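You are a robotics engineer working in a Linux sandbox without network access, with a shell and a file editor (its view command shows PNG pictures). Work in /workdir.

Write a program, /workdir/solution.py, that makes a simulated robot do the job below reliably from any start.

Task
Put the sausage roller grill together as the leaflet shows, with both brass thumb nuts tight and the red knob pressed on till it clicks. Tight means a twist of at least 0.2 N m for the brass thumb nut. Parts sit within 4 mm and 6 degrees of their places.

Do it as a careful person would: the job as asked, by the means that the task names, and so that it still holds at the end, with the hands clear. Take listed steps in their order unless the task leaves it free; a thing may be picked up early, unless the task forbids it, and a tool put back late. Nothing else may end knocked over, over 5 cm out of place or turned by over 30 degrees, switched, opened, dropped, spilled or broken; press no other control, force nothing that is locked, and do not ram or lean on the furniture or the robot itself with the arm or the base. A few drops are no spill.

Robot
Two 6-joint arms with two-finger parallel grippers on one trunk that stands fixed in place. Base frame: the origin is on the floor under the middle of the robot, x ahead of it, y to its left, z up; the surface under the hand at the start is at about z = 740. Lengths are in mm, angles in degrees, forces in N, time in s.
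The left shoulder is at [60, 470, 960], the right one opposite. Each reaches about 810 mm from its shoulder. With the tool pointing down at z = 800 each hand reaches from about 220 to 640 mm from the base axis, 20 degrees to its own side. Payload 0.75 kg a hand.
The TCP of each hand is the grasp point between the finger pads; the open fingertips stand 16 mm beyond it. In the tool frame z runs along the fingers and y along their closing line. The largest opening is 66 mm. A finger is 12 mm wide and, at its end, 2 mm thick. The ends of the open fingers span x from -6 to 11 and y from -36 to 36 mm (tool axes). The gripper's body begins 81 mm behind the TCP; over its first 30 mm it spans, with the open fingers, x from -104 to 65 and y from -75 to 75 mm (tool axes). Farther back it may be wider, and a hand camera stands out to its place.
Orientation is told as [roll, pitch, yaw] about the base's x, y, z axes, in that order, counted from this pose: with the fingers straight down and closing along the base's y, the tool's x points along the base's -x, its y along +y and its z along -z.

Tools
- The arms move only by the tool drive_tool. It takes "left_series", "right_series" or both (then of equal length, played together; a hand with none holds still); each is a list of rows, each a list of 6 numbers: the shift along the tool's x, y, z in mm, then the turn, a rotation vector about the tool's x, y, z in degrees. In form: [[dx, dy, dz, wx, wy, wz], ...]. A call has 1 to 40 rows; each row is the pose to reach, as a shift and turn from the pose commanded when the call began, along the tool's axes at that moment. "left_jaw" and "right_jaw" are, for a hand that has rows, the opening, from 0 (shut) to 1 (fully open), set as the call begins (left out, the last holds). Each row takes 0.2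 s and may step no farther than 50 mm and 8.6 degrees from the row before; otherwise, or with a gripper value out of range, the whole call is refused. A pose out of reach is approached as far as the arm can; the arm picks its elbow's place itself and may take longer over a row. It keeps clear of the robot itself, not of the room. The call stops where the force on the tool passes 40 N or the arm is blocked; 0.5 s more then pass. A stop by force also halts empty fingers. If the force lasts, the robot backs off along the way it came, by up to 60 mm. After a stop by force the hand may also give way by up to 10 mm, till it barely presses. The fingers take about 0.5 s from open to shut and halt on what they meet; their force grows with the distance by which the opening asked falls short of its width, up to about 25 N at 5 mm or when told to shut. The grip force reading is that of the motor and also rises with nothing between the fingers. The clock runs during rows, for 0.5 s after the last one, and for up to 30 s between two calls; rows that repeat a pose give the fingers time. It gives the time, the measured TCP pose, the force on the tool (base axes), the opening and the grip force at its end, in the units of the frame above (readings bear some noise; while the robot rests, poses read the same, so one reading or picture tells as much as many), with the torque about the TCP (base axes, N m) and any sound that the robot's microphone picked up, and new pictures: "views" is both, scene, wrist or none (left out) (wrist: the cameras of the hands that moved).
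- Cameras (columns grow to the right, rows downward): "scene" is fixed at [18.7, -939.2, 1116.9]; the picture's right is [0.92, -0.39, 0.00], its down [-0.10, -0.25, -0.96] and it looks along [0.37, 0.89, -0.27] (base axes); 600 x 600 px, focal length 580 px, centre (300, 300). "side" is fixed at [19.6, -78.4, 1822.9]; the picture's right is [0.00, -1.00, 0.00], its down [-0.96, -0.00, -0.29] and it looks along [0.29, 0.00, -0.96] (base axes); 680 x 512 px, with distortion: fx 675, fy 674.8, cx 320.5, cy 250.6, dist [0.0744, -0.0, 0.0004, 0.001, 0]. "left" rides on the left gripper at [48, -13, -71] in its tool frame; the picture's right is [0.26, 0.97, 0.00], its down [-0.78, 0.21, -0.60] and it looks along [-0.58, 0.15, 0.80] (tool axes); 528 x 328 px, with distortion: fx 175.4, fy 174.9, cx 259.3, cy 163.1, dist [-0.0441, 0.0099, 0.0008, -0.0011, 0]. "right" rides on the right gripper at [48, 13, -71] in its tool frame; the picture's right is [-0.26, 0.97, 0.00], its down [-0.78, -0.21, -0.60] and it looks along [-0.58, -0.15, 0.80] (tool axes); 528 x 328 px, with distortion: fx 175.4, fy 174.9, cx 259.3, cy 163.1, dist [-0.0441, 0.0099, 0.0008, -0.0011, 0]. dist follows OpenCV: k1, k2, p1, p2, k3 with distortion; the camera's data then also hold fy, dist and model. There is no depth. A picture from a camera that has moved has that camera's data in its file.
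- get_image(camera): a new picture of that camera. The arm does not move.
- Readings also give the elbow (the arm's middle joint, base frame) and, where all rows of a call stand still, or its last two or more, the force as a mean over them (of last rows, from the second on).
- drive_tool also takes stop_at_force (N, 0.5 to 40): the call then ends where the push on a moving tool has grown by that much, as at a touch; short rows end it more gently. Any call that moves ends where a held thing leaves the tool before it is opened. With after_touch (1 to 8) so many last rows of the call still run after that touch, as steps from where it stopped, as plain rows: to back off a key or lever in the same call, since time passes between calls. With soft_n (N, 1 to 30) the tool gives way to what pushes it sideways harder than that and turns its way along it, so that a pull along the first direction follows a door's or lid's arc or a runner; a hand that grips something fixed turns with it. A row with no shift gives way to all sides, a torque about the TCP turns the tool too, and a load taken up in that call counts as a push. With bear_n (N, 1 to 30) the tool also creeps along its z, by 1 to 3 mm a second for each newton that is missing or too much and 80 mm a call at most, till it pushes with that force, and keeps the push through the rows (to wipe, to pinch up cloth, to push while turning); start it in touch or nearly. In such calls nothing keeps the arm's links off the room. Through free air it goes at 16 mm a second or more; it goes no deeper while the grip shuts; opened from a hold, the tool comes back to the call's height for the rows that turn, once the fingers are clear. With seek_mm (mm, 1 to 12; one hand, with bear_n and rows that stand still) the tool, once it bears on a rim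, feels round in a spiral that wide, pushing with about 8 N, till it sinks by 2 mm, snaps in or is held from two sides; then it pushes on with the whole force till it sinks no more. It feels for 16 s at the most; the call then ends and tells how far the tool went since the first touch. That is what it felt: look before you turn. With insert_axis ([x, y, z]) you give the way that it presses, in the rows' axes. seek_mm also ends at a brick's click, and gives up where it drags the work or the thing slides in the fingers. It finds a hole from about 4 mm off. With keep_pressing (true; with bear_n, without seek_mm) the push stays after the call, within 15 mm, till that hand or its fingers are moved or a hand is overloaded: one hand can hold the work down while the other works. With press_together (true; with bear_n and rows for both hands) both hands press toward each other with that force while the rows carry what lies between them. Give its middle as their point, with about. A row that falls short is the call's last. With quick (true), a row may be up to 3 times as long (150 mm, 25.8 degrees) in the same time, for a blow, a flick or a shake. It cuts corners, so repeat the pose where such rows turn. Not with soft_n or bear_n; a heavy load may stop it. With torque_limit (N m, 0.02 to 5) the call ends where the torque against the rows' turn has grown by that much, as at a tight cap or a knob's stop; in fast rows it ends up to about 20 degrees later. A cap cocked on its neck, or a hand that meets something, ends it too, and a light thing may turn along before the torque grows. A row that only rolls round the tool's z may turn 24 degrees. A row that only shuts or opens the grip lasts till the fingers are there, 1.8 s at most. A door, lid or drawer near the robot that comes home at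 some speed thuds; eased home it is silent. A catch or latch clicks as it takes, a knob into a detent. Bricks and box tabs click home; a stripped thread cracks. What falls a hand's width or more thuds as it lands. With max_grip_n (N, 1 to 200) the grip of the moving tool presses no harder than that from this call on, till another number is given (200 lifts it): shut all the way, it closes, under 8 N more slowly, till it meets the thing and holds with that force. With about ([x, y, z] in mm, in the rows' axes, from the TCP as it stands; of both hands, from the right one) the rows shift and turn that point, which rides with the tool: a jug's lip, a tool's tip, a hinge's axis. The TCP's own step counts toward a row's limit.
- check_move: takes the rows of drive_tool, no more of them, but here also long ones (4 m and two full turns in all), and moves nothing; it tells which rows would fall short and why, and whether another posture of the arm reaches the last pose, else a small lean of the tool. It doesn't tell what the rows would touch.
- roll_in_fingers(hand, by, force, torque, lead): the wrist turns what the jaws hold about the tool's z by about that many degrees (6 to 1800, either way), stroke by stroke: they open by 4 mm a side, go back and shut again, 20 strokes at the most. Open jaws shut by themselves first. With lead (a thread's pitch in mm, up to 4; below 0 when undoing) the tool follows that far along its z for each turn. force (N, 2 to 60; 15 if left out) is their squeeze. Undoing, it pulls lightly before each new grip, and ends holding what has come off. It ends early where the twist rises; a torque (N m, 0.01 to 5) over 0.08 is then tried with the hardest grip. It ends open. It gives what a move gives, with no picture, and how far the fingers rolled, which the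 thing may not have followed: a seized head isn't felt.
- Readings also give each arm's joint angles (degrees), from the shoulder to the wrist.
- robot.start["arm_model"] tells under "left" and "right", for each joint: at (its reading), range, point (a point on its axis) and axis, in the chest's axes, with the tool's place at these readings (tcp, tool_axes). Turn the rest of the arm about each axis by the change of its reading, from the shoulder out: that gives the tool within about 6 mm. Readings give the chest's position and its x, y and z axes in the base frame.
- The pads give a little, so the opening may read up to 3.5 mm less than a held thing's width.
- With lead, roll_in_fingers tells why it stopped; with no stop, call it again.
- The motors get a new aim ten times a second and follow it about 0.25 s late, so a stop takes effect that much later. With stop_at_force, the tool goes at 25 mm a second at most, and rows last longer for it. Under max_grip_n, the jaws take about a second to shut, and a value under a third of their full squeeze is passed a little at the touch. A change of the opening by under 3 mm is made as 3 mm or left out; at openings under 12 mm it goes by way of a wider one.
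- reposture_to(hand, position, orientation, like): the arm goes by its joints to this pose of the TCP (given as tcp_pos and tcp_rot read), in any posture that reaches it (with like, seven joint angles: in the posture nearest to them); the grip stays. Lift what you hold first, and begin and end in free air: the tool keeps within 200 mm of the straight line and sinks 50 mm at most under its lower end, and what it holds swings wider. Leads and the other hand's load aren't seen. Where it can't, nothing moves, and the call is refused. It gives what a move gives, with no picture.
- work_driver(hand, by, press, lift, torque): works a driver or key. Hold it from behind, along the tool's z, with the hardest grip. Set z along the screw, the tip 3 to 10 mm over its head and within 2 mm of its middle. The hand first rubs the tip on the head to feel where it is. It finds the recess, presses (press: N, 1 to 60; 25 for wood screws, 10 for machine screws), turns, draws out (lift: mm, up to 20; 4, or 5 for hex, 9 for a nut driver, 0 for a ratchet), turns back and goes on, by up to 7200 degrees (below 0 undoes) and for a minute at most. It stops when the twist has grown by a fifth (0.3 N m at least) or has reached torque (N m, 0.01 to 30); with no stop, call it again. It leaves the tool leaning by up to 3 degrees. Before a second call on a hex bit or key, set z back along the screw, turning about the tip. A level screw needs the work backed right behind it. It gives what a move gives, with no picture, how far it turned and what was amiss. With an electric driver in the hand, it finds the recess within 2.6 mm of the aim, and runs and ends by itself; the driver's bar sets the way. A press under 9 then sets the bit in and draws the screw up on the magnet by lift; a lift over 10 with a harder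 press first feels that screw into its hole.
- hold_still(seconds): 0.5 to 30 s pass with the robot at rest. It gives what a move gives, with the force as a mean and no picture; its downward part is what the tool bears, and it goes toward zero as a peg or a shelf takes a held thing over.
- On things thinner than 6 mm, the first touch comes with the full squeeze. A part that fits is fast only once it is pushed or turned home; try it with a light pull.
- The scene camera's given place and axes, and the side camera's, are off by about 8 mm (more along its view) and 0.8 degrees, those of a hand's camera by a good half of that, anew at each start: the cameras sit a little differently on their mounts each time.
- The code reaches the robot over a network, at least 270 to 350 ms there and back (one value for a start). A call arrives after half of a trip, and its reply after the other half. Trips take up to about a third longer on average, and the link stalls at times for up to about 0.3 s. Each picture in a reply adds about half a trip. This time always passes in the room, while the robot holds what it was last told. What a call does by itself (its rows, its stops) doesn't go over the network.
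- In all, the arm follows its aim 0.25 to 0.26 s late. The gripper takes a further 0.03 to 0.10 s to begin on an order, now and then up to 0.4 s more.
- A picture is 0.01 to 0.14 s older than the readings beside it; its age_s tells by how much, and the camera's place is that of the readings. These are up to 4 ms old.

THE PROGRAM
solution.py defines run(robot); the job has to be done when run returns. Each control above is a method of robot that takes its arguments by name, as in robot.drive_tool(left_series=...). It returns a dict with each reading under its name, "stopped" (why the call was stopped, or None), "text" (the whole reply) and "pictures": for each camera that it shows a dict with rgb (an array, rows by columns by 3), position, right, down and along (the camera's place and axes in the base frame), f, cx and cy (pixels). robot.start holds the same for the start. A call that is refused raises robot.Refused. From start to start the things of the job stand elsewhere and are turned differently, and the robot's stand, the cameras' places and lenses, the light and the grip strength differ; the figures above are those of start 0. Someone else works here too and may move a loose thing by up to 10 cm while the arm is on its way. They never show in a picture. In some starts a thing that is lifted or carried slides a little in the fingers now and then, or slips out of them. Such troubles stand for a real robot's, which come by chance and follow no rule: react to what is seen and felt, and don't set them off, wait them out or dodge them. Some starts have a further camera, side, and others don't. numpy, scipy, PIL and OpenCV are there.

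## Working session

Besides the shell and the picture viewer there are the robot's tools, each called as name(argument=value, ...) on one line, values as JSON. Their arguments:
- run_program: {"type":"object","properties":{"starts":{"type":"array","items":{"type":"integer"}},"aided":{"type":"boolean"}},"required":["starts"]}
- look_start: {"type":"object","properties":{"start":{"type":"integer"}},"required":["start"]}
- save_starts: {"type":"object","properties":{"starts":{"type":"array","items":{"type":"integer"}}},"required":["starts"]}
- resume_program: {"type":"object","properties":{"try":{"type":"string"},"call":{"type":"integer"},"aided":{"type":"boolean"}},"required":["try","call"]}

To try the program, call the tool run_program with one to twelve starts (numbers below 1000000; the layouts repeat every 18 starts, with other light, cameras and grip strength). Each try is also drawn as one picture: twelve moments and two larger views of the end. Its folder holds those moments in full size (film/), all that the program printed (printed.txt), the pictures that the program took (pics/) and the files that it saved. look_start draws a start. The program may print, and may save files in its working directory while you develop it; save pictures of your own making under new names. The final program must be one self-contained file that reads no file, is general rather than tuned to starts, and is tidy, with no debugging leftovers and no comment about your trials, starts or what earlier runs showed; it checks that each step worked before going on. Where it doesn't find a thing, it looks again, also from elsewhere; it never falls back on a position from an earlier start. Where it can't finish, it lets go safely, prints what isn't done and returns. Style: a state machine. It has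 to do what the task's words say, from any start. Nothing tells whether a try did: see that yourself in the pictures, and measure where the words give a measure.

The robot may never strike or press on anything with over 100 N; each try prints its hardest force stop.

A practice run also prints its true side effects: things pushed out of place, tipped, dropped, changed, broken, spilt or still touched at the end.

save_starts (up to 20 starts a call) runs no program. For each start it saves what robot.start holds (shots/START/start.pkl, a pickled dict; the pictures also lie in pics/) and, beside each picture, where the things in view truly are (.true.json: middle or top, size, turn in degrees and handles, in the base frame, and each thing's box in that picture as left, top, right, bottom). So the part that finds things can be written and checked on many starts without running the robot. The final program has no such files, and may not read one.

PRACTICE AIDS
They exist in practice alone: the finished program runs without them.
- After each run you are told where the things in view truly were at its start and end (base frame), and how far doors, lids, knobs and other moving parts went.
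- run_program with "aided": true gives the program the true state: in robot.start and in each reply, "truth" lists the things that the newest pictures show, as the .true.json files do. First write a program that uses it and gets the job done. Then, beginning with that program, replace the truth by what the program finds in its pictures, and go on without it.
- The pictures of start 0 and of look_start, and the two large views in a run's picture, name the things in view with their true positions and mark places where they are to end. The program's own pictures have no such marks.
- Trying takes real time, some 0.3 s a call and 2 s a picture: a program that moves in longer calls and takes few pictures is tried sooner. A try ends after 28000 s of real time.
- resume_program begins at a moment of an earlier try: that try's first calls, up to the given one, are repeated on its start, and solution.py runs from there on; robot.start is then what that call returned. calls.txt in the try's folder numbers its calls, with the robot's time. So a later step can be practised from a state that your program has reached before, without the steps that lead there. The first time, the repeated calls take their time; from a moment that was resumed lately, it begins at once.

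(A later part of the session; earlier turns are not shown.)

```bash
cd /workdir; cat src/h_plan.py src/j_fitting.py
```

```text
# ---------------------------------------------------------------- choosing grips

Grip = collections.namedtuple("Grip", "pose width cost")
Stance = collections.namedtuple("Stance", "cost arm grip place", defaults=(np.inf, None, None, None))
STANDOFF, PICK_LIFT, PICK_SPARE, NUT_GAPE = 45.0, 30.0, 14.0, 42.0
by_cost = operator.itemgetter(0)


def grips_at(kind, point, closing, width, depth, leans, cost=0.0, pad=PAD_MIDDLE, signs=(1,)):
    """Grips from above on a point of a part, leaning about the closing line, with the tips a depth below it."""
    for lean, sign in itertools.product(leans, signs):
        approach = turn(lean * closing) @ -Z
        rotation = np.c_[np.cross(sign * closing, approach), sign * closing, approach]
        beyond = min(depth, (depth - 5 * abs(np.sin(lean * RAD))) / max(np.cos(lean * RAD), 0.1))
        pose = frame(point - rotation @ (pad, 0, FINGERTIP - beyond), rotation)
        if gap_between([(HAND, pose)], [(SHAPES[kind], np.eye(4))]) > 5:
            yield Grip(pose, width, cost)


def pokes_at(point, azimuths, cost=0.0):
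    """Ways to have the tips of the shut fingers at a point."""
    for yaw, (tilt, azimuth) in itertools.product(range(0, 360, 90), [(0, 0), *itertools.product(range(6, 49, 6), azimuths)]):
        rotation = pointing(yaw, tilt, azimuth)
        yield Grip(frame(point - rotation @ (PAD_MIDDLE + 1, 0, FINGERTIP), rotation), 0.0, cost)


def spins(axis, step):
    return [frame(rotation=turn(angle * axis)) for angle in range(0, 360, step)]


GRIPS = {"pan": [*grips_at("pan", np.array([-104.7, 0, 11]), X, 26.1, 7, range(-45, 46, 5), signs=(1, -1)),
                 *grips_at("pan", np.array([93, 0, 10.5]), X, 2.5, 6.5, range(-30, 31, 5), 2.0, signs=(1, -1))],
         "roller": [grip for s in (0, -10, 10, -20, 20) for grip in
                    grips_at("roller", s * Y, X, 25, 7, range(-40, 41, 10), (s / 14) ** 2)],
         "bar": [grip for s in (0, -20, 20, -40, 40) for grip in
                 grips_at("bar", np.array([s, 0, 7]), Y, 15.4, 5.5, range(-50, 51, 10), (s / 25) ** 2)],
         "nut": [*grips_at("nut", 11.5 * Z, Y, 26, 7.5, range(-130, 131, 5), pad=0)],
         "knob": [*grips_at("knob", 15 * Z, Y, 35, 8, range(-130, 131, 5), pad=1),
                  *grips_at("knob", 18.5 * Z, Y, 35, 3.5, range(-30, 31, 3), 1.5, pad=2)]}
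POKES = {"pan": [*pokes_at(np.array([-126, 0, 9]), range(0, 360, 45)), *pokes_at(np.array([80, 0, 8]), range(0, 360, 45), 0.5)],
         "knob": [*pokes_at((KNOB_HEIGHT + 3) * Z, (0,))]}
SYMMETRIES = {"pan": [np.eye(4)], "bar": spins(Z, 180), "nut": spins(Z, 15), "knob": spins(Z, 10),
              "roller": [flip @ spin for flip in spins(Z, 180) for spin in spins(Y, 10)]}
YAW_PERIOD = {"pan": 360, "roller": 180, "bar": 180, "nut": 1, "knob": 1}


def gape(grip, spare):
    """The opening that leaves a part free; the gripper cannot go straight to a narrow one."""
    return max(grip.width + spare, 13.0) if grip.width else 0.0


def effort(arm, *poses, steepest=62):
    """How awkward the first pose is for an arm; infinite where it cannot take them all."""
    wrist = poses[0][:3, 3] - HAND_LENGTH * poses[0][:3, 2] - arm.shoulder[:3, 3]
    if poses[0][2, 2] > -np.cos(steepest * RAD) or wrist @ wrist > (UPPER_ARM + FOREARM + 10) ** 2:
        return np.inf
    joints = np.array([arm.solve(pose) for pose in poses])
    margins = np.minimum(joints - JOINT_RANGE[:, 0], JOINT_RANGE[:, 1] - joints).min(0)
    if margins.min() < 4 or np.ptp(joints, axis=0).max() > 50 or not all(map(arm.keeps_off_trunk, poses)):
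        return np.inf
    lean, stretch = angle_between(poses[0][:3, 2], -Z), max(0, -40 - joints[:2, 2].min())
    return (lean / 22) ** 2 + (stretch / 12) ** 2 + (np.maximum(0, 20 - margins) ** 2).sum() / 100 + abs(joints[0, 5]) / 400


class Planner:
    """Finds the grips, and the changes of grip, that take a part from where it is to its place."""

    def __init__(self, cell, thing):
        self.cell, self.thing = cell, thing

    def offers(self, grips):
        return [Stance(grip.cost, arm, grip) for arm in self.cell.arms for grip in grips]

    def best(self, offers, pose, lift=PICK_LIFT, spare=PICK_SPARE):
        """Which arm and grip suit the part best at a pose, with room to lift it and to come and go."""
        ranked = []
        for (cost, arm, grip, _), symmetry in itertools.product(offers, SYMMETRIES[self.thing.kind]):
            tool = pose @ symmetry @ grip.pose
            cost += effort(arm, tool, shifted(tool, lift * Z), shifted(tool, -STANDOFF * tool[:3, 2]))
            cost += 2.5 * sum(other is arm and norm(difference(tool, failed)) < 16 for other, failed in self.cell.failures)
            ranked.append(Stance(cost, arm, grip, pose @ symmetry))
        best = Stance()
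        for cost, arm, grip, place in sorted(ranked, key=by_cost):
            if cost >= best.cost:
                break
            tool, opening = place @ grip.pose, gape(grip, spare)
            gap = self.cell.clearance(arm, tool, opening, [self.thing])
            cost += max(0, 5 - gap) ** 2 / 12
            ways = tool @ frame(-10 * Z), tool @ frame(-28 * Z), shifted(tool, lift / 2 * Z)
            if gap > -0.5 and cost < best.cost:
                if all(self.cell.clearance(arm, way, opening, [self.thing]) > min(gap, 3) - 1 for way in ways):
                    best = Stance(cost, arm, grip, place)
        return best

    def each(self, pose, weight, *room):
        """For each arm and grip that can have the part at a pose, the best stance."""
        found = (self.best([offer._replace(cost=0)], pose, *room) for offer in self.offers(GRIPS[self.thing.kind]))
        return [stance._replace(cost=weight * (stance.cost + stance.grip.cost)) for stance in found if stance.arm]

    def meeting(self, giver, taker):
        """Poses of the part as each hand holds it, for passing it from one to the other in the air."""
        give, take = giver.grip, taker.grip
        apart = []
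        for symmetry in SYMMETRIES[self.thing.kind]:
            other = symmetry @ take.pose
            tips, wrists = (norm(apply(give.pose, along * Z) - apply(other, along * Z)) for along in (9, -HAND_LENGTH))
            if tips > 24 and 190 < wrists < 400:
                gap = gap_between(giver.arm.outfit(give.pose, give.width + 14), taker.arm.outfit(other, take.width + 24))
                if gap > 7:
                    apart.append((max(0, 14 - gap) / 5, symmetry))
        best = (np.inf, None, None)
        rolls = range(-60, 61, 15) if self.thing.kind == "roller" else (0,)
        for x, yaw, roll in itertools.product((340, 400), range(0, 360, 20), rolls if apart else ()):
            place = frame((x, 0, TRAVEL_FLOOR + 30), turn(yaw * Z) @ turn(roll * Y))
            held = place @ give.pose
            first = effort(giver.arm, held, held @ frame(-80 * Z), steepest=75)
            for cost, symmetry in apart if first < best[0] else ():
                tool = place @ symmetry @ take.pose
                if (apply(tool, -HAND_LENGTH * Z) - apply(held, -HAND_LENGTH * Z))[1] * taker.arm.side > 100:
                    cost += first + effort(taker.arm, tool, tool @ frame(-80 * Z), steepest=75)
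                    best = min(best, (cost, place, place @ symmetry), key=by_cost)
        return best[1:]

    def free_spots(self, arms, roll=0):
        """Poses on the board, clear of everything else and well apart, the handiest for some arms first."""
        board, thing, taken = self.cell.board, self.thing, []
        others = [(other.shape, other.pose) for other in self.cell.world.known() if other not in (thing, board)]
        turns = [turn(yaw * Z) @ turn(roll * X) for yaw in range(0, 360 if roll else YAW_PERIOD[thing.kind], 90)]
        spots = []
        for rotation in turns:
            skin = thing.shape.skin @ rotation.T
            room, height = BOARD_HALF - np.abs(skin[:, :2]).max(0) - 4, -skin[:, 2].min()
            spots += [board.pose @ frame((x, y, height), rotation) for x in range(-144, 145, 12) for y in range(-420, 421, 15)
                      if abs(x) < room[0] and abs(y) < room[1]]
        spots.sort(key=lambda spot: 0.1 * norm(spot[:3, 3] - thing.position)
                   + sum(max(60, abs(norm(spot[:3, 3] - arm.shoulder[:3, 3]) - 460)) for arm in arms))
        for least, spot in itertools.product((12, 4), spots):
            if all(norm(difference(spot, other)) > 35 for other in taken) and gap_between([(thing.shape, spot)], others) > least:
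                taken.append(spot)
                yield spot

    def way_station(self, picks, takers, spots):
        """The cheapest plan that puts the part down at one of some spots, where one of the takers can have it."""
        best = (np.inf, None)
        doubled = [[stance._replace(cost=2 * stance.cost) for stance in side] for side in (picks, takers)]
        for spot in spots:
            down, up = (self.best(side, spot) for side in doubled)
            if down.arm and up.arm:
                pick = next(pick for pick in picks if pick.arm is down.arm and pick.grip is down.grip)
                best = min(best, ((down.cost + up.cost) / 2, [pick, down, None]), key=by_cost)
        return best

    def plan(self, goals, lift, spare, detour):
        """The stance for picking the part up and those that follow it, for the cheapest of some (cost, goal) pairs.

        The last is None where the part is to be put down on the way, which costs a detour. Gives None if there is no way.
        """
        picks = self.each(self.thing.pose, 0.5)
        places = [place._replace(cost=place.cost + cost) for cost, goal in goals for place in self.each(goal, 1.5, lift, spare)]
        pairs = sorted(((pick.cost + place.cost, pick, place) for pick in picks for place in places), key=by_cost)
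        best = next(((cost, [pick, place]) for cost, pick, place in pairs if pick.arm is place.arm and pick.grip is place.grip),
                    (np.inf, None))
        for cost, pick, place in pairs if self.thing.kind not in ("nut", "knob") else ():
            if cost + 5 < best[0] and pick.arm is not place.arm:
                give, take = self.meeting(pick, place)
                if give is not None:
                    best = cost + 5, [pick, pick._replace(place=give), place._replace(place=take), place]
        if pairs and best[0] > pairs[0][0] + detour and (self.thing.kind != "roller" or not best[1]):
            arms = [stance.arm for stance in pairs[0][1:]]
            cost, plan = self.way_station(picks, places, itertools.islice(self.free_spots(arms), 8))
            best = min(best, (cost + detour, plan), key=by_cost)
        if picks and self.thing.kind in ("nut", "knob") and angle_between(self.thing.pose[:3, 2], Z) > 10:
            steep = self.offers([grip for grip in GRIPS[self.thing.kind] if grip.pose[2, 2] < -0.6])
            for roll in (0, 90):
                if not best[1]:
                    best = self.way_station(picks, steep, itertools.islice(self.free_spots([picks[0].arm], roll), 16))
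        return best[1]

    def set_aside(self, arm):
        """Where the arm can put down the part that it holds, which may have to swing between the pads as it lands."""
        pad = frame((PAD_MIDDLE, 0, FINGERTIP - 4))
        swings = [(angle, pad @ frame(rotation=turn(angle * Y)) @ inverse(pad)) for angle in range(-75, 76, 15)]
        offers = [Stance((angle / 12) ** 2, arm, Grip(inverse(swung @ self.thing.local), arm.gripped, 0)) for angle, swung in swings]
        spots = list(itertools.islice(self.free_spots([arm]), 10))
        for height in (0, 5, 10, 20, 40):
            stance = min((self.best(offers, shifted(spot, height * Z)) for spot in spots), key=by_cost, default=Stance())
            if stance.arm:
                return stance
        raise Trouble(f"there is no room to put the {self.thing.kind} down")

    def strokes(self, seat):
        """For screwing: the arm, the grip, and the angles about the stud between which that grip can turn."""
        runs, angles = [], np.arange(-360, 361, 6)
        for _, arm, grip, _ in self.offers([grip for grip in GRIPS["nut"] if grip.pose[2, 2] < -0.5]):
            tools = [seat @ flat(0, 0, 0, angle) @ grip.pose for angle in angles[:60]]
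            free = [effort(arm, tool, shifted(tool, 9 * Z)) < np.inf and arm.solve(shifted(tool, 6 * Z))[2] > -54
                    and self.cell.clearance(arm, tool, NUT_GAPE, [self.thing]) > 1 for tool in tools]
            lean = angle_between(grip.pose[:3, 2], -Z)
            for fine, run in itertools.groupby(range(len(angles)), key=lambda index: free[index % 60]):
                run = angles[list(run)]
                half = min(np.ptp(run) / 2, 180 if lean < 1 else 54)
                if fine and half > 10:
                    runs.append((lean - 2 * half, arm, grip, run.mean() + half, run.mean() - half))
        if not runs:
            raise Trouble("the nut cannot be reached for screwing")
        return min(runs, key=by_cost)[1:]


# ---------------------------------------------------------------- fitting parts to the body

# For each kind: the room to lift it, the spare opening to let it go, the heights of the rims that it has to pass, the points
# on it that have to be in line there, their play along the body's axes, and how loosely the part lies once it is let go.
Fit = collections.namedtuple("Fit", "lift spare rims points play loose")
FITS = {"pan": Fit(70, 6, (WALL_TOP, LIP_TOP), rectangle((94, 77)), (1.6, 1.0, 3.0), (2, 1, 0, 0, 0, 0.4)),
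        "roller": Fit(42, 4, (WALL_TOP + 10.5,), (-78 * Y, 78 * Y), (1.8, 0.7, 3.0), (0.5, 0.5, 0, 0, 0, 0)),
        "bar": Fit(32, 8, (STUD_TOP, PIN_TOP), (-STUD_X * X, STUD_X * X), (0.8, 0.8, 3.0), (0.3, 0.3, 0, 0, 0, 0)),
        "nut": Fit(14, 8, (STUD_TOP,), (0 * X,), (0.6, 0.6, 2.2), (0, 0, 1.5, 1, 1, 0)),
        "knob": Fit(18, 7, (SPINDLE[2],), (0 * X,), (0.6, 0.6, 2.2), (0, 0, 2.5, 1, 1, 0))}
NUDGES = [0 * X, 0 * X] + [heading(angle) for angle in (90, 270, 0, 180)]
ON_ITS_STUD = Doubt([(0.1, 0.1, 0.8, 0.2, 0.2, 0)], 0.3, 0.0)
PAN_PUSH, KNOB_PUSHES = 6, (16, 22, 28)
PITCH, THREAD = 1.0, 6.5
SNUG, FIRM, TIGHT, ENOUGH_SIGNS = 0.15, 0.26, 0.36, 3


class Fitter(Handler):
    """Lowers parts into their places, and makes them fast."""

    def tool_for(self, thing, place):
        """The pose of the tool that has the part in it at a place on the body."""
        return self.body.pose @ place @ inverse(thing.local)

    def misses(self, thing, place):
        """How far the part's leading points are from where they would be at a place, along the body's axes."""
        points = FITS[thing.kind].points
        return apply(inverse(self.body.pose) @ thing.pose, points) - apply(place, points)

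    def sits(self, thing, place, within):
        """Whether a part is within so much of a place on the body, whichever way round it lies."""
        if thing.kind != "roller" and angle_between(thing.pose[:3, 2], self.body.pose[:3, 2]) > 5:
            return False
        return any((np.abs(self.misses(thing, place @ symmetry)) < within).all() for symmetry in SYMMETRIES[thing.kind])

    def arrive(self, thing, place):
        """Brings the held part to a pose high over the body, and sees the body past it."""
        arm = thing.holder
        self.travel(arm, self.tool_for(thing, place))
        self.check_load(thing)
        self.mind(self.body)
        aside = 25 * unit(arm.pose[:3, 1] * (1, 1, 0))
        for side in (1, -1):
            pose = shifted(self.tool_for(thing, place), side * aside + 8 * Z)
            if self.body.seen < 45 and arm.margin(pose) > 12:
                arm.move(pose, speed=0.5)
                self.look(arm)
                self.mind(self.body)
                log('  aside', side, f'{self.body.agreement:.2f}/{self.body.seen:.0f}')

    def steer(self, thing, place):
        """Brings the held part to a pose over the body, by sight."""
        arm, fit = thing.holder, FITS[thing.kind]
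        arm.move(self.tool_for(thing, place), speed=0.25)
        for _ in range(3):
            arm.settle(self.tool_for(thing, place), fit.play, apply(thing.local, fit.points), self.body.pose[:3, :3], 4)
            self.check_load(thing)
            self.mind(self.body)
            log('  steer', self.misses(thing, place).round(1).tolist(), f'{self.body.agreement:.2f}/{self.body.seen:.0f}')
            if np.linalg.norm(self.misses(thing, place) / fit.play, axis=1).max() < 1.6:
                return

    def pass_rim(self, thing, stance, rim):
        """Lowers the held part past a rim. Where it lands on it, feels around for the way in, then tries a little aside."""
        arm, place, height = stance.arm, stance.place, rim - stance.place[2, 3]
        for nudge in NUDGES:
            tool, swung = self.tool_for(thing, place), norm(turn_vector(thing.local @ stance.grip.pose))
            if swung > 22 or arm.margin(tool) < 0 or self.clearance(arm, tool, arm.opening, [thing]) < -2.5:
                raise Trouble(f"the {thing.kind} lies too badly in the fingers")
            self.steer(thing, shifted(place, nudge + (height + 3.5) * Z))
            below = self.tool_for(thing, shifted(place, nudge + max(height - 8, min(height - 6.5, -1.5)) * Z))
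            for width, deeper in ((1, 0), (2, 4)):
                arm.wiggle(shifted(below, -deeper * Z), width)
                self.check_load(thing)
                log('  lowered', (self.misses(thing, place) - height * Z).round(1).tolist(), arm.force)
                if self.misses(thing, place)[:, 2].max() < height - 2.5:
                    return
            arm.move(shifted(arm.pose, (height + 6 - self.misses(thing, place)[:, 2].min()) * Z), speed=0.25)
        raise Trouble(f"the {thing.kind} would not go in")

    def insert(self, thing, stance):
        """Brings the held part to the stance's place on the body and lets it go there."""
        arm, fit, place = thing.holder, FITS[thing.kind], stance.place
        self.attempt = arm, self.body.pose @ place @ stance.grip.pose
        self.arrive(thing, shifted(place, (fit.rims[0] + 26 - place[2, 3]) * Z))
        for rim in fit.rims:
            if rim != LIP_TOP or place[0, 3] > -8:
                self.pass_rim(thing, stance, rim)
        while (height := self.misses(thing, place)[:, 2].max()) > 1.5:
            arm.wiggle(self.tool_for(thing, shifted(place, max(height - 16, -1) * Z)), 0.5, rows=8)
            log('  down', self.misses(thing, place).round(1).tolist(), arm.force)
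            if self.misses(thing, place)[:, 2].max() > height - 1.5:
                break
        self.let_go(thing, gape(stance.grip, fit.spare), self.body)
        self.world.put(thing, place, fit.loose, self.body)
        return self.look(arm, thing, LIKELY_SEATED)

    def poke(self, thing, pose):
        """Brings the shut fingers to where they can push a part, and gives the arm."""
        planner = Planner(self, thing)
        stance = planner.best(planner.offers(POKES[thing.kind]), pose, 10)
        if not stance.arm:
            raise Trouble(f"the {thing.kind} cannot be reached for pushing")
        arm, tool = stance.arm, inverse(pose) @ stance.place @ stance.grip.pose
        self.attempt = arm, stance.place @ stance.grip.pose
        log('poke', arm.name, angle_between(stance.grip.pose[:3, 2], -Z), stance.grip.pose[:3, 3])
        self.travel(arm, thing.pose @ tool @ frame(-STANDOFF * Z), jaw=0)
        self.look(arm)
        arm.move(thing.pose @ tool, speed=0.25)
        arm.settle(thing.pose @ tool, within=(1.2, 1.2, 1.5))
        return arm

    def slide_home(self, pan, seat):
        """Pushes the pan along the bay up to the lip."""
        arm, ahead = self.poke(pan, self.body.pose @ seat), self.body.pose[:3, 0]
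        gaps = (gap_between(arm.outfit(shifted(arm.pose, step * ahead)), [(pan.shape, pan.pose)]) for step in range(30))
        free = next((step for step, gap in enumerate(gaps) if gap < 0.5), 0)
        start, way = arm.pose, -self.misses(pan, seat)[:, 0].mean()
        arm.move(shifted(start, (free + way - 1) * ahead), speed=0.15)
        log('  pushed', free, way, (arm.pose - start)[:3, 3] @ ahead, arm.force)
        pushed = np.clip((arm.push(PAN_PUSH * ahead) - start)[:3, 3] @ ahead - free, 0, way)
        log('  pushed', free, way, pushed)
        arm.move(shifted(arm.pose, -7 * ahead), shifted(arm.pose, -7 * ahead) @ frame(-STANDOFF * Z), speed=0.5)
        self.world.put(pan, shifted(pan.local, pushed * X), FITS["pan"].loose, self.body)
        self.look(arm, pan, LIKELY_SEATED)

    def press(self, knob):
        """Presses the knob down with the fingertips, harder each time, and tells whether it has clicked."""
        arm = self.poke(knob, knob.pose)
        before = arm.pose
        for push in KNOB_PUSHES:
            reached = arm.push(-push * Z)
            log('  pressed', difference(reached, before).round(1), arm.sounds)
            if self.clicked() or norm((reached - before)[:2, 3]) > 9:
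                break
        arm.move(shifted(arm.pose, 6 * Z), before @ frame(-STANDOFF * Z), speed=0.5)
        self.world.loosen(knob, FITS["knob"].loose)
        self.look(arm, knob, LIKELY_SEATED)
        return self.clicked()

    def clicked(self):
        return any(re.search("snap|click", sound) for sound in self.sounds)

    def screw(self, nut, seat):
        """Turns a nut down its stud, stroke by stroke, and tells whether it got tight.

        An upright hand measures the twist. A leaning one cannot, so it turns the resisting nut on till the pads slip,
        which takes a greater twist than is asked.
        """
        arm, grip, first, last = Planner(self, nut).strokes(self.body.pose @ seat)
        log('strokes', arm.name, angle_between(grip.pose[:3, 2], -Z), first, last)

        def tool(angle, height):
            return self.body.pose @ seat @ flat(0, 0, height, angle) @ grip.pose

        def angle_now():
            middle = (first + last) / 2
            return middle + wrap(yaw_of(inverse(tool(middle, 0) @ inverse(grip.pose)) @ arm.pose @ inverse(grip.pose)))

        def arc(end, height, lead=0.0):
            arm.begin()
            angles = np.linspace(angle_now(), end, int(abs(end - angle_now()) / 8) + 2)
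            return [arm.solve(tool(angle, height + lead * (angle - angles[0]) / 360)) for angle in angles[1:]]

        def tighten(height):
            """Turns on in small steps, and counts the twists that are well over what is asked."""
            signs = 0
            for angle in np.arange(angle_now() - 4, max(last, angle_now() - 40) - 1, -4):
                arm.follow([arm.solve(tool(angle, height))] * 2)
                twist = arm.torque @ arm.reading[:3, 2] / grip.pose[2, 2]
                log(f'    tighten {angle:.0f}', difference(arm.pose, tool(angle, height)).round(1), arm.force, arm.torque, round(twist, 2), arm.opening)
                signs += ENOUGH_SIGNS if twist > TIGHT else twist > FIRM
                if signs >= ENOUGH_SIGNS:
                    break
            return signs

        def stroke(height):
            """Turns the gripped nut, and gives the number of signs that it is tight."""
            end = max(last, first - 44) if nut.signs_of_tightness else last
            resists = not arm.follow(arc(end, height, PITCH), torque_limit=SNUG)
            slipped = norm((arm.pose - tool(angle_now(), height))[:2, 3]) > 4
            log(f'  stroke h {height:.1f} {nut.agreement:.2f} w {arm.opening} to {angle_now():.0f}', difference(arm.pose, tool(angle_now(), height))[:3].round(1), arm.force, arm.torque, resists, slipped)
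            if height > 2.5 or not (resists or slipped):
                return 0
            if resists and angle_between(grip.pose[:3, 2], -Z) < 8:
                return tighten(height)
            if not slipped:
                arm.follow(arc(max(last, angle_now() - 24), height))
                log(f'    forced {angle_now():.0f}', difference(arm.pose, tool(angle_now(), height)).round(1), arm.force, arm.torque, arm.opening)
            return 1

        self.attempt = arm, tool(first, THREAD)
        self.travel(arm, tool(first, THREAD) @ frame(-STANDOFF * Z), jaw=NUT_GAPE)
        self.look(arm, nut, LIKELY_SEATED)
        self.mind(self.body)
        arm.move(tool(first, self.misses(nut, seat)[0, 2]), speed=0.25)
        turned, tight = 0, False
        while not tight and turned < 360 * (THREAD / PITCH + 3):
            if not (self.look(arm, nut, ON_ITS_STUD) or self.world.track(arm, self.body, LIKELY_UNMOVED)):
                raise Trouble("the nut is no longer between the fingers")
            height = float(np.clip(self.misses(nut, seat)[0, 2], 0, THREAD + 2))
            arm.settle(tool(first, height), within=(0.9, 0.9, 1.5))
            log('  at', difference(arm.pose, tool(first, height)).round(1))
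            if norm((arm.pose - tool(first, height))[:3, 3]) > 3.5:
                raise Trouble("the fingers did not get to the nut")
            arm.grip(0, rows=4)
            if abs(arm.opening - grip.width) > 3:
                raise Trouble("the grip on the nut missed")
            nut.signs_of_tightness += stroke(height)
            turned, tight = turned + first - last, nut.signs_of_tightness >= ENOUGH_SIGNS
            height = max(0, height - PITCH * (first - angle_now()) / 360)
            self.world.put(nut, shifted(seat, height * Z), (0.3, 0.3, 0.5, 0.5, 0.5, 0.1), self.body)
            arm.grip(NUT_GAPE)
            if not tight:
                arm.follow(arc(first, height))
        arm.move(arm.pose @ frame(-STANDOFF * Z), speed=0.5)
        self.look(arm, nut, LIKELY_SEATED)
        return tight
```

```bash
cd /workdir; cat src/e_arm.py; cat dev/rp.py dev/pics.py
```

```text
# ---------------------------------------------------------------- the arms

JOINT_AXES = np.array([Z, Y, Y, X, Y, X])
TOOL_AXES = np.c_[-Z, Y, X]
UPPER_ARM, FOREARM, HAND_LENGTH, OPEN = 305.8, 300.0, 199.7, 66.0
LINKS = np.array([0 * X, UPPER_ARM * Z, FOREARM * X, 0 * X, HAND_LENGTH * X, 0 * X])
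JOINT_RANGE = np.array([(-120, 120), (-85, 79), (-76, 74), (-150, 150), (8, 123), (-171, 171)], float)
JOINT_STIFFNESS = np.array([43.0, 265.0, 227.0, 10.0, 37.0, 10.0])
LONGEST_SPAN = 602.0


class Trouble(Exception):
    """A step did not work out."""


class Dropped(Trouble):
    """A part has slipped out of the fingers."""


def forward(base, joints):
    """The tool's pose, and its twist for each degree of each joint."""
    pose, origins, axes = base, [], []
    for axis, link, angle in zip(JOINT_AXES, LINKS, joints):
        origins.append(pose[:3, 3])
        axes.append(pose[:3, :3] @ axis)
        rotation = turn(axis * angle)
        pose = pose @ frame(rotation @ link, rotation)
    return pose @ frame(rotation=TOOL_AXES), np.c_[np.cross(axes, pose[:3, 3] - origins) * RAD, axes].T


def backward(base, pose):
    """The joint angles, elbow up, that bring the tool to a pose or as near as the arm is long."""
    local = inverse(base) @ pose
    wrist = apply(local, -HAND_LENGTH * Z)
    span = min(norm(wrist), LONGEST_SPAN)
    at_shoulder = np.arccos(np.clip((span ** 2 + UPPER_ARM ** 2 - FOREARM ** 2) / (2 * span * UPPER_ARM), -1, 1))
    at_elbow = np.arccos(np.clip((UPPER_ARM ** 2 + FOREARM ** 2 - span ** 2) / (2 * UPPER_ARM * FOREARM), -1, 1))
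    slew = np.arctan2(wrist[1], wrist[0]) / RAD
    lift = (np.arctan2(norm(wrist[:2]), wrist[2]) - at_shoulder) / RAD
    elbow = 90 - at_elbow / RAD
    rest = (turn(slew * Z) @ turn((lift + elbow) * Y)).T @ local[:3, :3] @ TOOL_AXES.T
    hand = np.arctan2(rest[1, 0], -rest[2, 0]), np.arccos(np.clip(rest[0, 0], -1, 1)), np.arctan2(rest[0, 1], rest[0, 2])
    return np.r_[slew, lift, elbow, np.degrees(hand)]


def lag(joints, lean):
    """How far each joint's aim lies from the joint: its sag, and its friction, which opposes the way it leans."""
    upper, fore = joints[1] * RAD, (joints[1] + joints[2]) * RAD
    load = np.array([0, 0.6 * np.sin(upper) + 0.55 * np.cos(fore), np.cos(fore), 0, 0, 0])
    friction = np.array([0.11, 0.3, 0.15, 0.1, 0.1, 0.22]) + np.array([0, 0.5, 0.2, 0, 0, 0]) * np.abs(load)
    friction[2] *= np.interp(joints[2], (-50, -30, 0), (0.62, 0.92, 1))
    return lean * friction - np.array([0, 1.15, 0.55, 0, 0, 0]) * load


class Arm:
    """One arm: its readings, what is known of their errors, and moves to true poses."""

    def __init__(self, robot, name, sounds):
        self.robot, self.name, self.sounds = robot, name, sounds
        self.side = 1 if name == "left" else -1
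        self.shoulder = frame(np.add(robot.start["chest position"], robot.start["arm_model"][name]["point"][1]))
        self.base, self.offsets, self.slack = self.shoulder, np.zeros(6), np.zeros(6)
        self.take(robot.start)
        self.lean, self.goal, self.aim = np.zeros(6), self.joints, self.joints
        self.partner, self.gripped = None, 0.0
        self.picture, self.seen_from = Picture(robot.start["pictures"][name]), self.reading
        self.mount = inverse(self.reading) @ self.picture.given

    def take(self, reply):
        """Takes in the readings of a reply."""
        rotation = Rotation.from_euler("xyz", reply[self.name + "_tcp_rot"], degrees=True).as_matrix() @ DOWN
        self.reading = frame(reply[self.name + "_tcp_pos"], rotation)
        self.joints = backward(self.shoulder, self.reading)
        self.opening = reply[self.name + "_gripper_width"]
        self.force, self.torque = np.array(reply[self.name + "_contact_force"]), np.array(reply[self.name + "_ft_torque"])
        self.reply = reply

    def listen(self, reply):
        self.sounds += re.findall(r"heard: (.*)", reply["text"])
        if 'heard' in reply["text"]: log('HEARD', self.sounds[-1:])

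    def take_picture(self):
        reply = self.robot.get_image(camera=self.name)
        self.listen(reply)
        self.picture = Picture(reply["pictures"][self.name])

    @property
    def pose(self):
        return self.placed(self.joints)

    @property
    def camera(self):
        return self.pose @ self.mount

    def outfit(self, pose=None, opening=None):
        """The shapes and poses of the fingers and the gripper's body."""
        pose, opening = self.pose if pose is None else pose, self.opening if opening is None else opening
        return [(finger, pose @ frame(side * opening / 2 * Y)) for finger, side in zip(FINGERS, (-1, 1))] + [(HAND, pose)]

    def solve(self, pose):
        return backward(self.base, nudged(pose, -self.slack)) - self.offsets

    def margin(self, pose):
        """By how many degrees the joints keep within their ranges at a pose."""
        joints = self.solve(pose)
        return float(np.minimum(joints - JOINT_RANGE[:, 0], JOINT_RANGE[:, 1] - joints).min())

    def keeps_off_trunk(self, pose):
        """Whether the gripper's body stays clear of the beam between the arms and of this arm's foot."""
        corners = apply(pose, HAND_CORNERS) - self.shoulder[:3, 3]
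        beam = (corners[:, 0] < 116) & (corners[:, 2] < -74)
        foot = (np.hypot(corners[:, 0], corners[:, 1]) < 128) & (corners[:, 2] < -45)
        return not (beam | foot).any()

    def placed(self, joints):
        """The true pose of the tool at some joint readings."""
        return nudged(forward(self.base, joints + self.offsets)[0], self.slack)

    def route(self, start, pose, straight=True, speed=1.0):
        """Joint angles, one set for each row, on the way to a pose; slow where a stretched arm would misread forces."""
        here, shares = self.placed(start), np.linspace(0, 1, 25)
        if straight:
            twist = difference(pose, here)
            way = np.array([start] + [self.solve(nudged(here, twist * share)) for share in shares[1:]])
        else:
            way = start + shares[:, None] * (self.solve(pose) - start)
        way = np.clip(way, *JOINT_RANGE.T)
        steps = [difference(b, a) for a, b in itertools.pairwise(self.placed(joints) for joints in way)]
        speeds = np.minimum(speed, np.interp(way[1:, 2], (-62, -42), (0.35, 1)))
        rows = np.cumsum(np.r_[0, [max(norm(s[:3]) / 34, norm(s[3:]) / 6.5) for s in steps] / speeds] + 1e-9)
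        ticks = np.linspace(0, rows[-1], int(rows[-1]) + 2)[1:]
        return list(np.array([np.interp(ticks, rows, column) for column in way.T]).T)

    def begin(self):
        """Takes the joints as they are for the start of a move."""
        self.goal, self.aim = self.joints, self.joints + lag(self.joints, self.lean)
        return self.goal

    def aims(self, way):
        """The aims that lead the joints along a way in spite of sag and friction."""
        aims = []
        for goal in way:
            moves = np.abs(goal - self.goal) > 0.03
            self.lean, self.goal = np.where(moves, np.sign(goal - self.goal), self.lean), np.where(moves, goal, self.goal)
            aims.append(self.goal + lag(self.goal, self.lean))
        return aims

    def rows(self, aims):
        """The rows of one call that lead through the first aims, and the aims that are left."""
        start = last = forward(self.shoulder, self.aim)[0]
        rows, aims = [], list(aims)
        while aims and len(rows) < 36:
            self.aim = aims.pop(0)
            goal = forward(self.shoulder, self.aim)[0]
            twist = difference(goal, last)
            count = int(max(norm(twist[:3]) / 49, norm(twist[3:]) / 8.4)) + 1
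            for share in np.arange(1, count + 1) / count:
                step = inverse(start) @ nudged(last, twist * share)
                rows.append(np.r_[step[:3, 3], turn_vector(step)].tolist())
            last = goal
        return rows, aims

    def follow(self, way, jaw=None, **options):
        """Leads the joints along a way. Gives False where a limit that was asked for ended it."""
        limited = bool(options)
        if jaw is not None:
            options[self.name + "_jaw"] = float(np.clip(jaw / OPEN, 0, 1))
        aims = self.aims(way)
        while aims:
            rows, aims = self.rows(aims)
            reply = self.robot.drive_tool(**{self.name + "_series": rows}, **options)
            for arm in (self, self.partner):
                arm.take(reply)
            self.listen(reply)
            if reply["stopped"]:
                log('stopped:', reply["stopped"])
                self.begin()
                if "left the tool" in reply["stopped"]:
                    raise Dropped(reply["stopped"])
                if not limited:
                    raise Trouble(reply["stopped"])
                return False
        return True

    def move(self, *poses, speed=1.0, **options):
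        """Goes through true poses on straight lines."""
        way = [self.begin()]
        for pose in poses:
            way += self.route(way[-1], pose, speed=speed)
        return self.follow(way[1:], **options)

    def wiggle(self, pose, width=1.0, rows=24):
        """Goes slowly to a pose while the wrist circles a little, so that what the hand holds finds its way in."""
        start, share, phase = self.begin(), np.arange(1, rows + 1) / rows, np.arange(rows) * 65 * RAD
        way = start + share[:, None] * (self.solve(pose) - start)
        way[:-1, 3:5] += width * (np.c_[np.cos(phase), np.sin(phase)] * (0.2 + 0.5 * share[:, None]))[:-1]
        self.follow(way)

    def rates(self, point):
        """How far a point that rides with the tool shifts for each degree of each joint."""
        pose, rates = forward(self.base, self.joints + self.offsets)
        return rates[:3] + np.cross(rates[3:].T * RAD, pose[:3, :3] @ point).T

    def push(self, force):
        """Pushes with the fingertips, by aiming each soft joint as far off as the force bends it, and lets off again.

        Gives the pose that the tool got to.
        """
        start = self.begin()
        bend = force @ self.rates(np.array([PAD_MIDDLE, 0, FINGERTIP])) / JOINT_STIFFNESS / (1000 * RAD ** 2)
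        self.follow([start + share * bend for share in (*np.linspace(0.1, 1, 10), 1, 1, 1)])
        log('    push', force.round(1), bend.round(1), 'q', (self.joints - start).round(1), self.force)
        reached = self.pose
        self.follow([start + share * bend for share in (0.75, 0.5, 0.25, 0)])
        log('    let off', (self.joints - start).round(1), self.force)
        return reached

    def grip(self, opening, rows=3):
        self.follow([self.begin()] * rows, jaw=opening)

    def settle(self, pose, within, points=((0, 0, 0),), axes=np.eye(3), tries=5):
        """Corrects what a move has left, till some points that ride with the tool are about so near their places.

        Each correction goes by way of a small roll, since the robot ignores aims that are too near the last one.
        """
        for leeway in 1.2 ** np.arange(tries):
            here = self.pose
            misses = apply(pose, points) - apply(here, points)
            spread = np.linalg.norm((misses - misses.mean(0)) @ axes / within, axis=1).max()
            askew = spread > 0.5 * leeway or norm(difference(pose, here)[3:]) > 0.7 * leeway
            blocked = (self.force[2] > 10 or norm(self.force) > 24) and self.force @ misses.mean(0) < 0
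            log('      settle', difference(here, pose).round(1), self.force, 'blocked' * bool(blocked))
            if blocked or (np.linalg.norm(misses @ axes / within, axis=1).max() < leeway and not askew):
                return
            rates = self.rates(np.mean(points, axis=0))
            step = self.solve(pose) - self.joints if askew else np.r_[np.linalg.solve(rates[:, :3], misses.mean(0)), 0, 0, 0]
            start = self.begin()
            self.follow([start + 0.4 * step + (0, 0, 0, 0, 0, 1.5), start + 0.8 * step])
# usage: rp.py run checkpoint state cols scale call...   replays with the present code, drawing the model on some pictures
from env import *
import env
def replay(run,tag,state,upto,hook=None,patch=None):
    R=Replay(run,upto);A=resume(R,run,tag);R.i=R.n
    class N:
        def __get__(s,o,t): return o.i
        def __set__(s,o,v): pass
    Replay.n=N()
    env.save=lambda *a:None
    ol=Cell.look
    def look(s,arm,*a,**k):
        r=ol(s,arm,*a,**k)
        if hook: hook(s,arm,R.i)
        return r
    Cell.look=look;A.take_stock=getattr(A,state)
    if patch: patch(A)
    try: A.run()
    except Done as e: print('end',e)
    Cell.look=ol;del Replay.n
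    return A
def overlay(C,arm,s):
    W=C.world;E,_=W.edges(arm,W.known());E.search(arm.picture,4);E.weight=E.weigh(np.zeros(len(E.points)),1.)[0]
    return draw(arm.picture,E,s)
if __name__=='__main__':
    run,tag,state,cols,s,*calls=sys.argv[1:];calls=sorted(map(int,calls));ims=[];s=float(s);last=calls[-1]+12
    env.log=lambda *a:None
    def hook(C,arm,i):
        if calls and i>=calls[0]:
            calls.pop(0);im=overlay(C,arm,s);cv2.putText(im,str(i),(4,im.shape[0]-6),0,.6,(0,255,255),2);ims.append(im)
    replay(run,tag,state,last,hook);sheet(ims,'/workdir/tmp/a.png',int(cols))
# usage: pics.py run cols scale call...
from env import *
L=load(glob.glob(f'/workdir/runs/{sys.argv[1]}*/log.pkl')[0]);ims=[];s=float(sys.argv[3])
for i in map(int,sys.argv[4:]):
    while L[i][0]!='get_image': i+=1
    im=np.asarray(list(L[i][2]['pictures'].values())[0]['rgb'])[...,2::-1].astype(np.uint8);im=cv2.resize(im,None,fx=s,fy=s,interpolation=cv2.INTER_CUBIC)
    cv2.putText(im,str(i),(4,im.shape[0]-6),0,.6,(0,255,255),2);ims.append(im)
sheet(ims,'/workdir/tmp/a.png',int(sys.argv[2]))
```

```bash
cd /workdir; cut -c1-200 runs/035_start76/log.txt | sed -n '1,400p' | grep -v "^  located\|spotted" | sed -n '25,120p'
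```

```text
      ODD cradle 0.31/84
      track pan 0 0.65/93 23.3 [ 0.1  0.   0.3 -0.2  0.   0. ]
      track pan 1 0.66/94 24.3 [ 0.1  0.   0.4 -0.2  0.   0. ]
  steer [[-0.7, -0.7, -1.7], [-0.7, -0.3, -2.5], [-1.0, -0.3, -2.8], [-1.0, -0.7, -2.0]] 0.59/98
      track pan 0 0.65/93 23.5 [ 0.2  0.  -0.3 -0.   0.1  0. ]
      track pan 1 0.65/94 23.1 [-1.  -0.   0.1  0.1 -0.7 -0.2]
  lowered [[-1.5, 0.1, -6.5], [-1.5, 0.3, -6.7], [-1.7, 0.3, -6.8], [-1.7, 0.1, -6.7]] [-1.4 -1.5  0.1]
      settle [ 1.1  0.2  0.8 -0.  -0.1  0.1] [0.9 1.6 1. ] 
      track pan 0 0.72/91 28.9 [-0.   0.   0.   0.1  0.1  0. ]
      track pan 1 0.72/91 29.0 [-0.   0.   0.   0.1  0.2  0. ]
  steer [[1.0, 0.2, 0.7], [1.0, 0.6, 1.5], [0.7, 0.6, 0.8], [0.7, 0.2, -0.1]] 0.63/134
      track pan 0 0.66/89 22.0 [ 0.4  0.   0.2 -0.2  1.8 -0.1]
      track pan 1 0.65/90 21.2 [ 0.6  0.   1.  -0.6  1.9 -0. ]
  lowered [[3.2, 0.2, -4.9], [3.2, 0.1, -4.2], [3.3, 0.1, -7.6], [3.3, 0.2, -8.3]] [-0.4  0.2  1.5]
  down [[1.5, -0.6, 5.4], [1.5, 0.3, 6.5], [0.7, 0.3, 5.8], [0.7, -0.6, 4.7]] [1.3 1.  4.1]
  down [[-0.3, 0.5, -0.0], [-0.3, 0.6, -0.9], [-0.3, 0.6, -0.2], [-0.3, 0.5, 0.7]] [-0.9 -3.5  7.4]
      ODD cradle 0.30/93
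      track pan 0 0.76/106 36.8 [-0.3  0.2  0.2 -0.  -0.1 -0.1]
      track pan 1 0.73/105 34.9 [-0.8  1.5 -0.2 -0.9 -0.1  0.7]
  released True [[-0.5, 0.4, 0.0], [-0.5, -0.0, 0.4], [-0.2, -0.0, 0.3], [-0.2, 0.4, -0.0]]
checkpoint thepanin call 56
== fasten the pan 126.7 call 56
== check the pan 126.7 call 56
  checked [-1.8  0.2  0.2]
== choose roller 1 126.7 call 56
checkpoint roller1 call 56
== fetch roller 1 126.7 call 56
plan [('l', 20, [-0.0, -16.0, 9.0]), ('l', 48, [-0.0, -16.0, 9.0]), ('r', 46, [-0.0, -15.0, 9.0]), ('r', 14, [-0.0, -15.0, 9.0])]
      ODD roller 0.19/58
      track roller 0 0.77/113 41.7 [ 0.2 -0.7  0.   0.   0.   0. ]
      track roller 1 0.77/112 41.8 [ 0.2 -0.9  0.   0.   0.   0. ]
      ODD roller 0.05/37
      track roller 0 0.75/136 47.9 [-0.1 -0.   0.1  0.   0.  -0. ]
      settle [ 0.2  0.9 -0.7 -0.  -0.2  0.1] [-7.   4.9  2.1] 
      settle [ 1.6 -1.3  1.4 -0.4 -0.2  0.3] [-1.5  0.4 -3.7] 
      settle [-0.1 -1.1  0.5 -0.4 -0.   0.2] [ 8.3 -4.8 -2.7] 
  gripped roller 24.2 [0.1 1.1 0.5 0.4 0.  0.2]
      ODD roller 0.18/50
      track roller 0 0.71/150 47.1 [-0.1  0.  -0.6 -0.   0.6  0. ]
      track roller 1 0.72/152 48.3 [-0.8  0.  -0.9  0.   1.  -0. ]
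      ODD body 0.23/116
      track roller 0 0.51/72 6.9 [-0.5  0.1  0.9  0.  -1.  -0.1]
      track roller 1 0.57/68 10.7 [-1.1  0.1  2.1  0.  -1.9 -0.1]
      ODD roller 0.14/29
      track roller 0 0.14/64 None [0. 0. 0. 0. 0. 0.]
      track roller 1 0.15/64 None [0. 0. 0. 0. 0. 0.]
TROUBLE in fetch: the roller was not seen in the other hand
checkpoint trouble74 call 74
== recover roller 1 167.5 call 74
      track roller 0 0.57/108 15.6 [-0.6  0.1 -1.4 -0.   1.5  0.1]
      track roller 1 0.57/109 16.9 [-0.8  0.1 -2.1 -0.   2.1  0. ]
      settle [-0.7 -1.7 -0.9 -0.2  0.3 -0. ] [ 5.6 -1.4  7.7] 
      settle [-0.5 -0.8 -0.6 -0.2  0.1 -0. ] [ 8.  -3.2 -5.6] 
      ODD board 0.25/88
      track roller 0 0.64/80 9.1 [ 0.4  6.5  0.1  0.  -0.  -0.3]
      track roller 1 0.64/78 16.7 [-3.8  8.6  0.1  0.  -0.  -0.3]
      ODD roller 0.28/46
      track body 0 0.59/212 55.1 [ 0.2 -0.4 -0.  -0.1  0.  -0.1]
      track body 1 0.59/210 54.5 [ 0.3 -0.5 -0.  -0.1  0.  -0.1]
      ODD body 0.04/27
      track roller 0 0.54/56 7.0 [ 0.6  1.4 -0.  -0.  -0.  -0. ]
      track roller 1 0.55/55 8.2 [ 1.2  1.7  0.  -0.  -0.  -0.1]
== fetch roller 1 195.8 call 87
plan [('l', 20, [-0.0, -16.0, 9.0]), ('l', 48, [-0.0, -16.0, 9.0]), ('r', 46, [-0.0, -15.0, 9.0]), ('r', 14, [-0.0, -15.0, 9.0])]
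      ODD board 0.25/30
      track roller 0 0.67/76 19.9 [-0.3 -0.   0.3  0.   0.  -0.2]
      track roller 1 0.67/75 19.2 [-3.1 -0.   0.3 -0.  -0.  -0.2]
      ODD board 0.29/32
      track roller 0 0.64/90 20.4 [-0.  -0.3  0.   0.   0.   0.1]
      settle [-0.4  0.1 -0.1 -0.1  0.2 -0.1] [2.4 0.2 2.1] 
  gripped roller 21.8 [ 0.1  0.4 -0.1  0.2  0.1 -0.1]
stopped: stopped in row 3 (left hand): the held thing left the tool; the commanded pose is now the measured one
TROUBLE in fetch: stopped in row 3 (left hand): the held thing left the tool; the commanded pose is now the measured one
checkpoint trouble94 call 94
== recover roller 1 210.1 call 94
      track body 0 0.58/214 42.7 [ 0.  -0.   0.1 -0.1  0.  -0.1]
      track body 1 0.58/212 43.3 [ 0.1 -0.   0.1 -0.1  0.  -0.1]
== fetch roller 1 228.2 call 107
plan [('l', 20, [-0.0, -16.0, 9.0]), ('l', 48, [-0.0, -16.0, 9.0]), ('r', 46, [-0.0, -15.0, 9.0]), ('r', 14, [-0.0, -15.0, 9.0])]
      track roller 0 0.62/77 16.8 [ 1.  -0.7 -0.1 -0.   0.   0.1]
      track roller 1 0.63/78 17.5 [ 5.  -0.7 -0.1 -0.   0.   0.1]
      track roller 0 0.54/90 12.7 [-0.   0.  -0.1  0.  -0.   0. ]
      settle [ 0.2 -0.3 -1.  -0.   0.3  0. ] [ 1.9 -1.   2.7] 
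  gripped roller 22.3 [-0.3 -0.2 -1.   0.3  0.   0. ]
stopped: stopped in row 3 (left hand): the held thing left the tool; the commanded pose is now the measured one
TROUBLE in fetch: stopped in row 3 (left hand): the held thing left the tool; the commanded pose is now the measured one
checkpoint trouble114 call 114
== recover roller 1 243.5 call 114
      track body 0 0.58/215 43.9 [ 0.1 -0.1  0.2 -0.1  0.  -0. ]
      track body 1 0.57/220 41.6 [ 0.2 -0.1  0.2 -0.1  0.  -0. ]
== fetch roller 1 256.2 call 123
plan [('l', 20, [-0.0, -16.0, 9.0]), ('l', 48, [-0.0, -16.0, 9.0]), ('r', 46, [-0.0, -15.0, 9.0]), ('r', 14, [-0.0, -15.0, 9.0])]
      ODD board 0.26/35
      track roller 0 0.65/76 18.7 [ 0.7 -0.4 -0.  -0.  -0.   0.7]
      track roller 1 0.65/78 19.2 [ 2.1 -0.5  0.  -0.  -0.   0.8]
      ODD board 0.28/37
```

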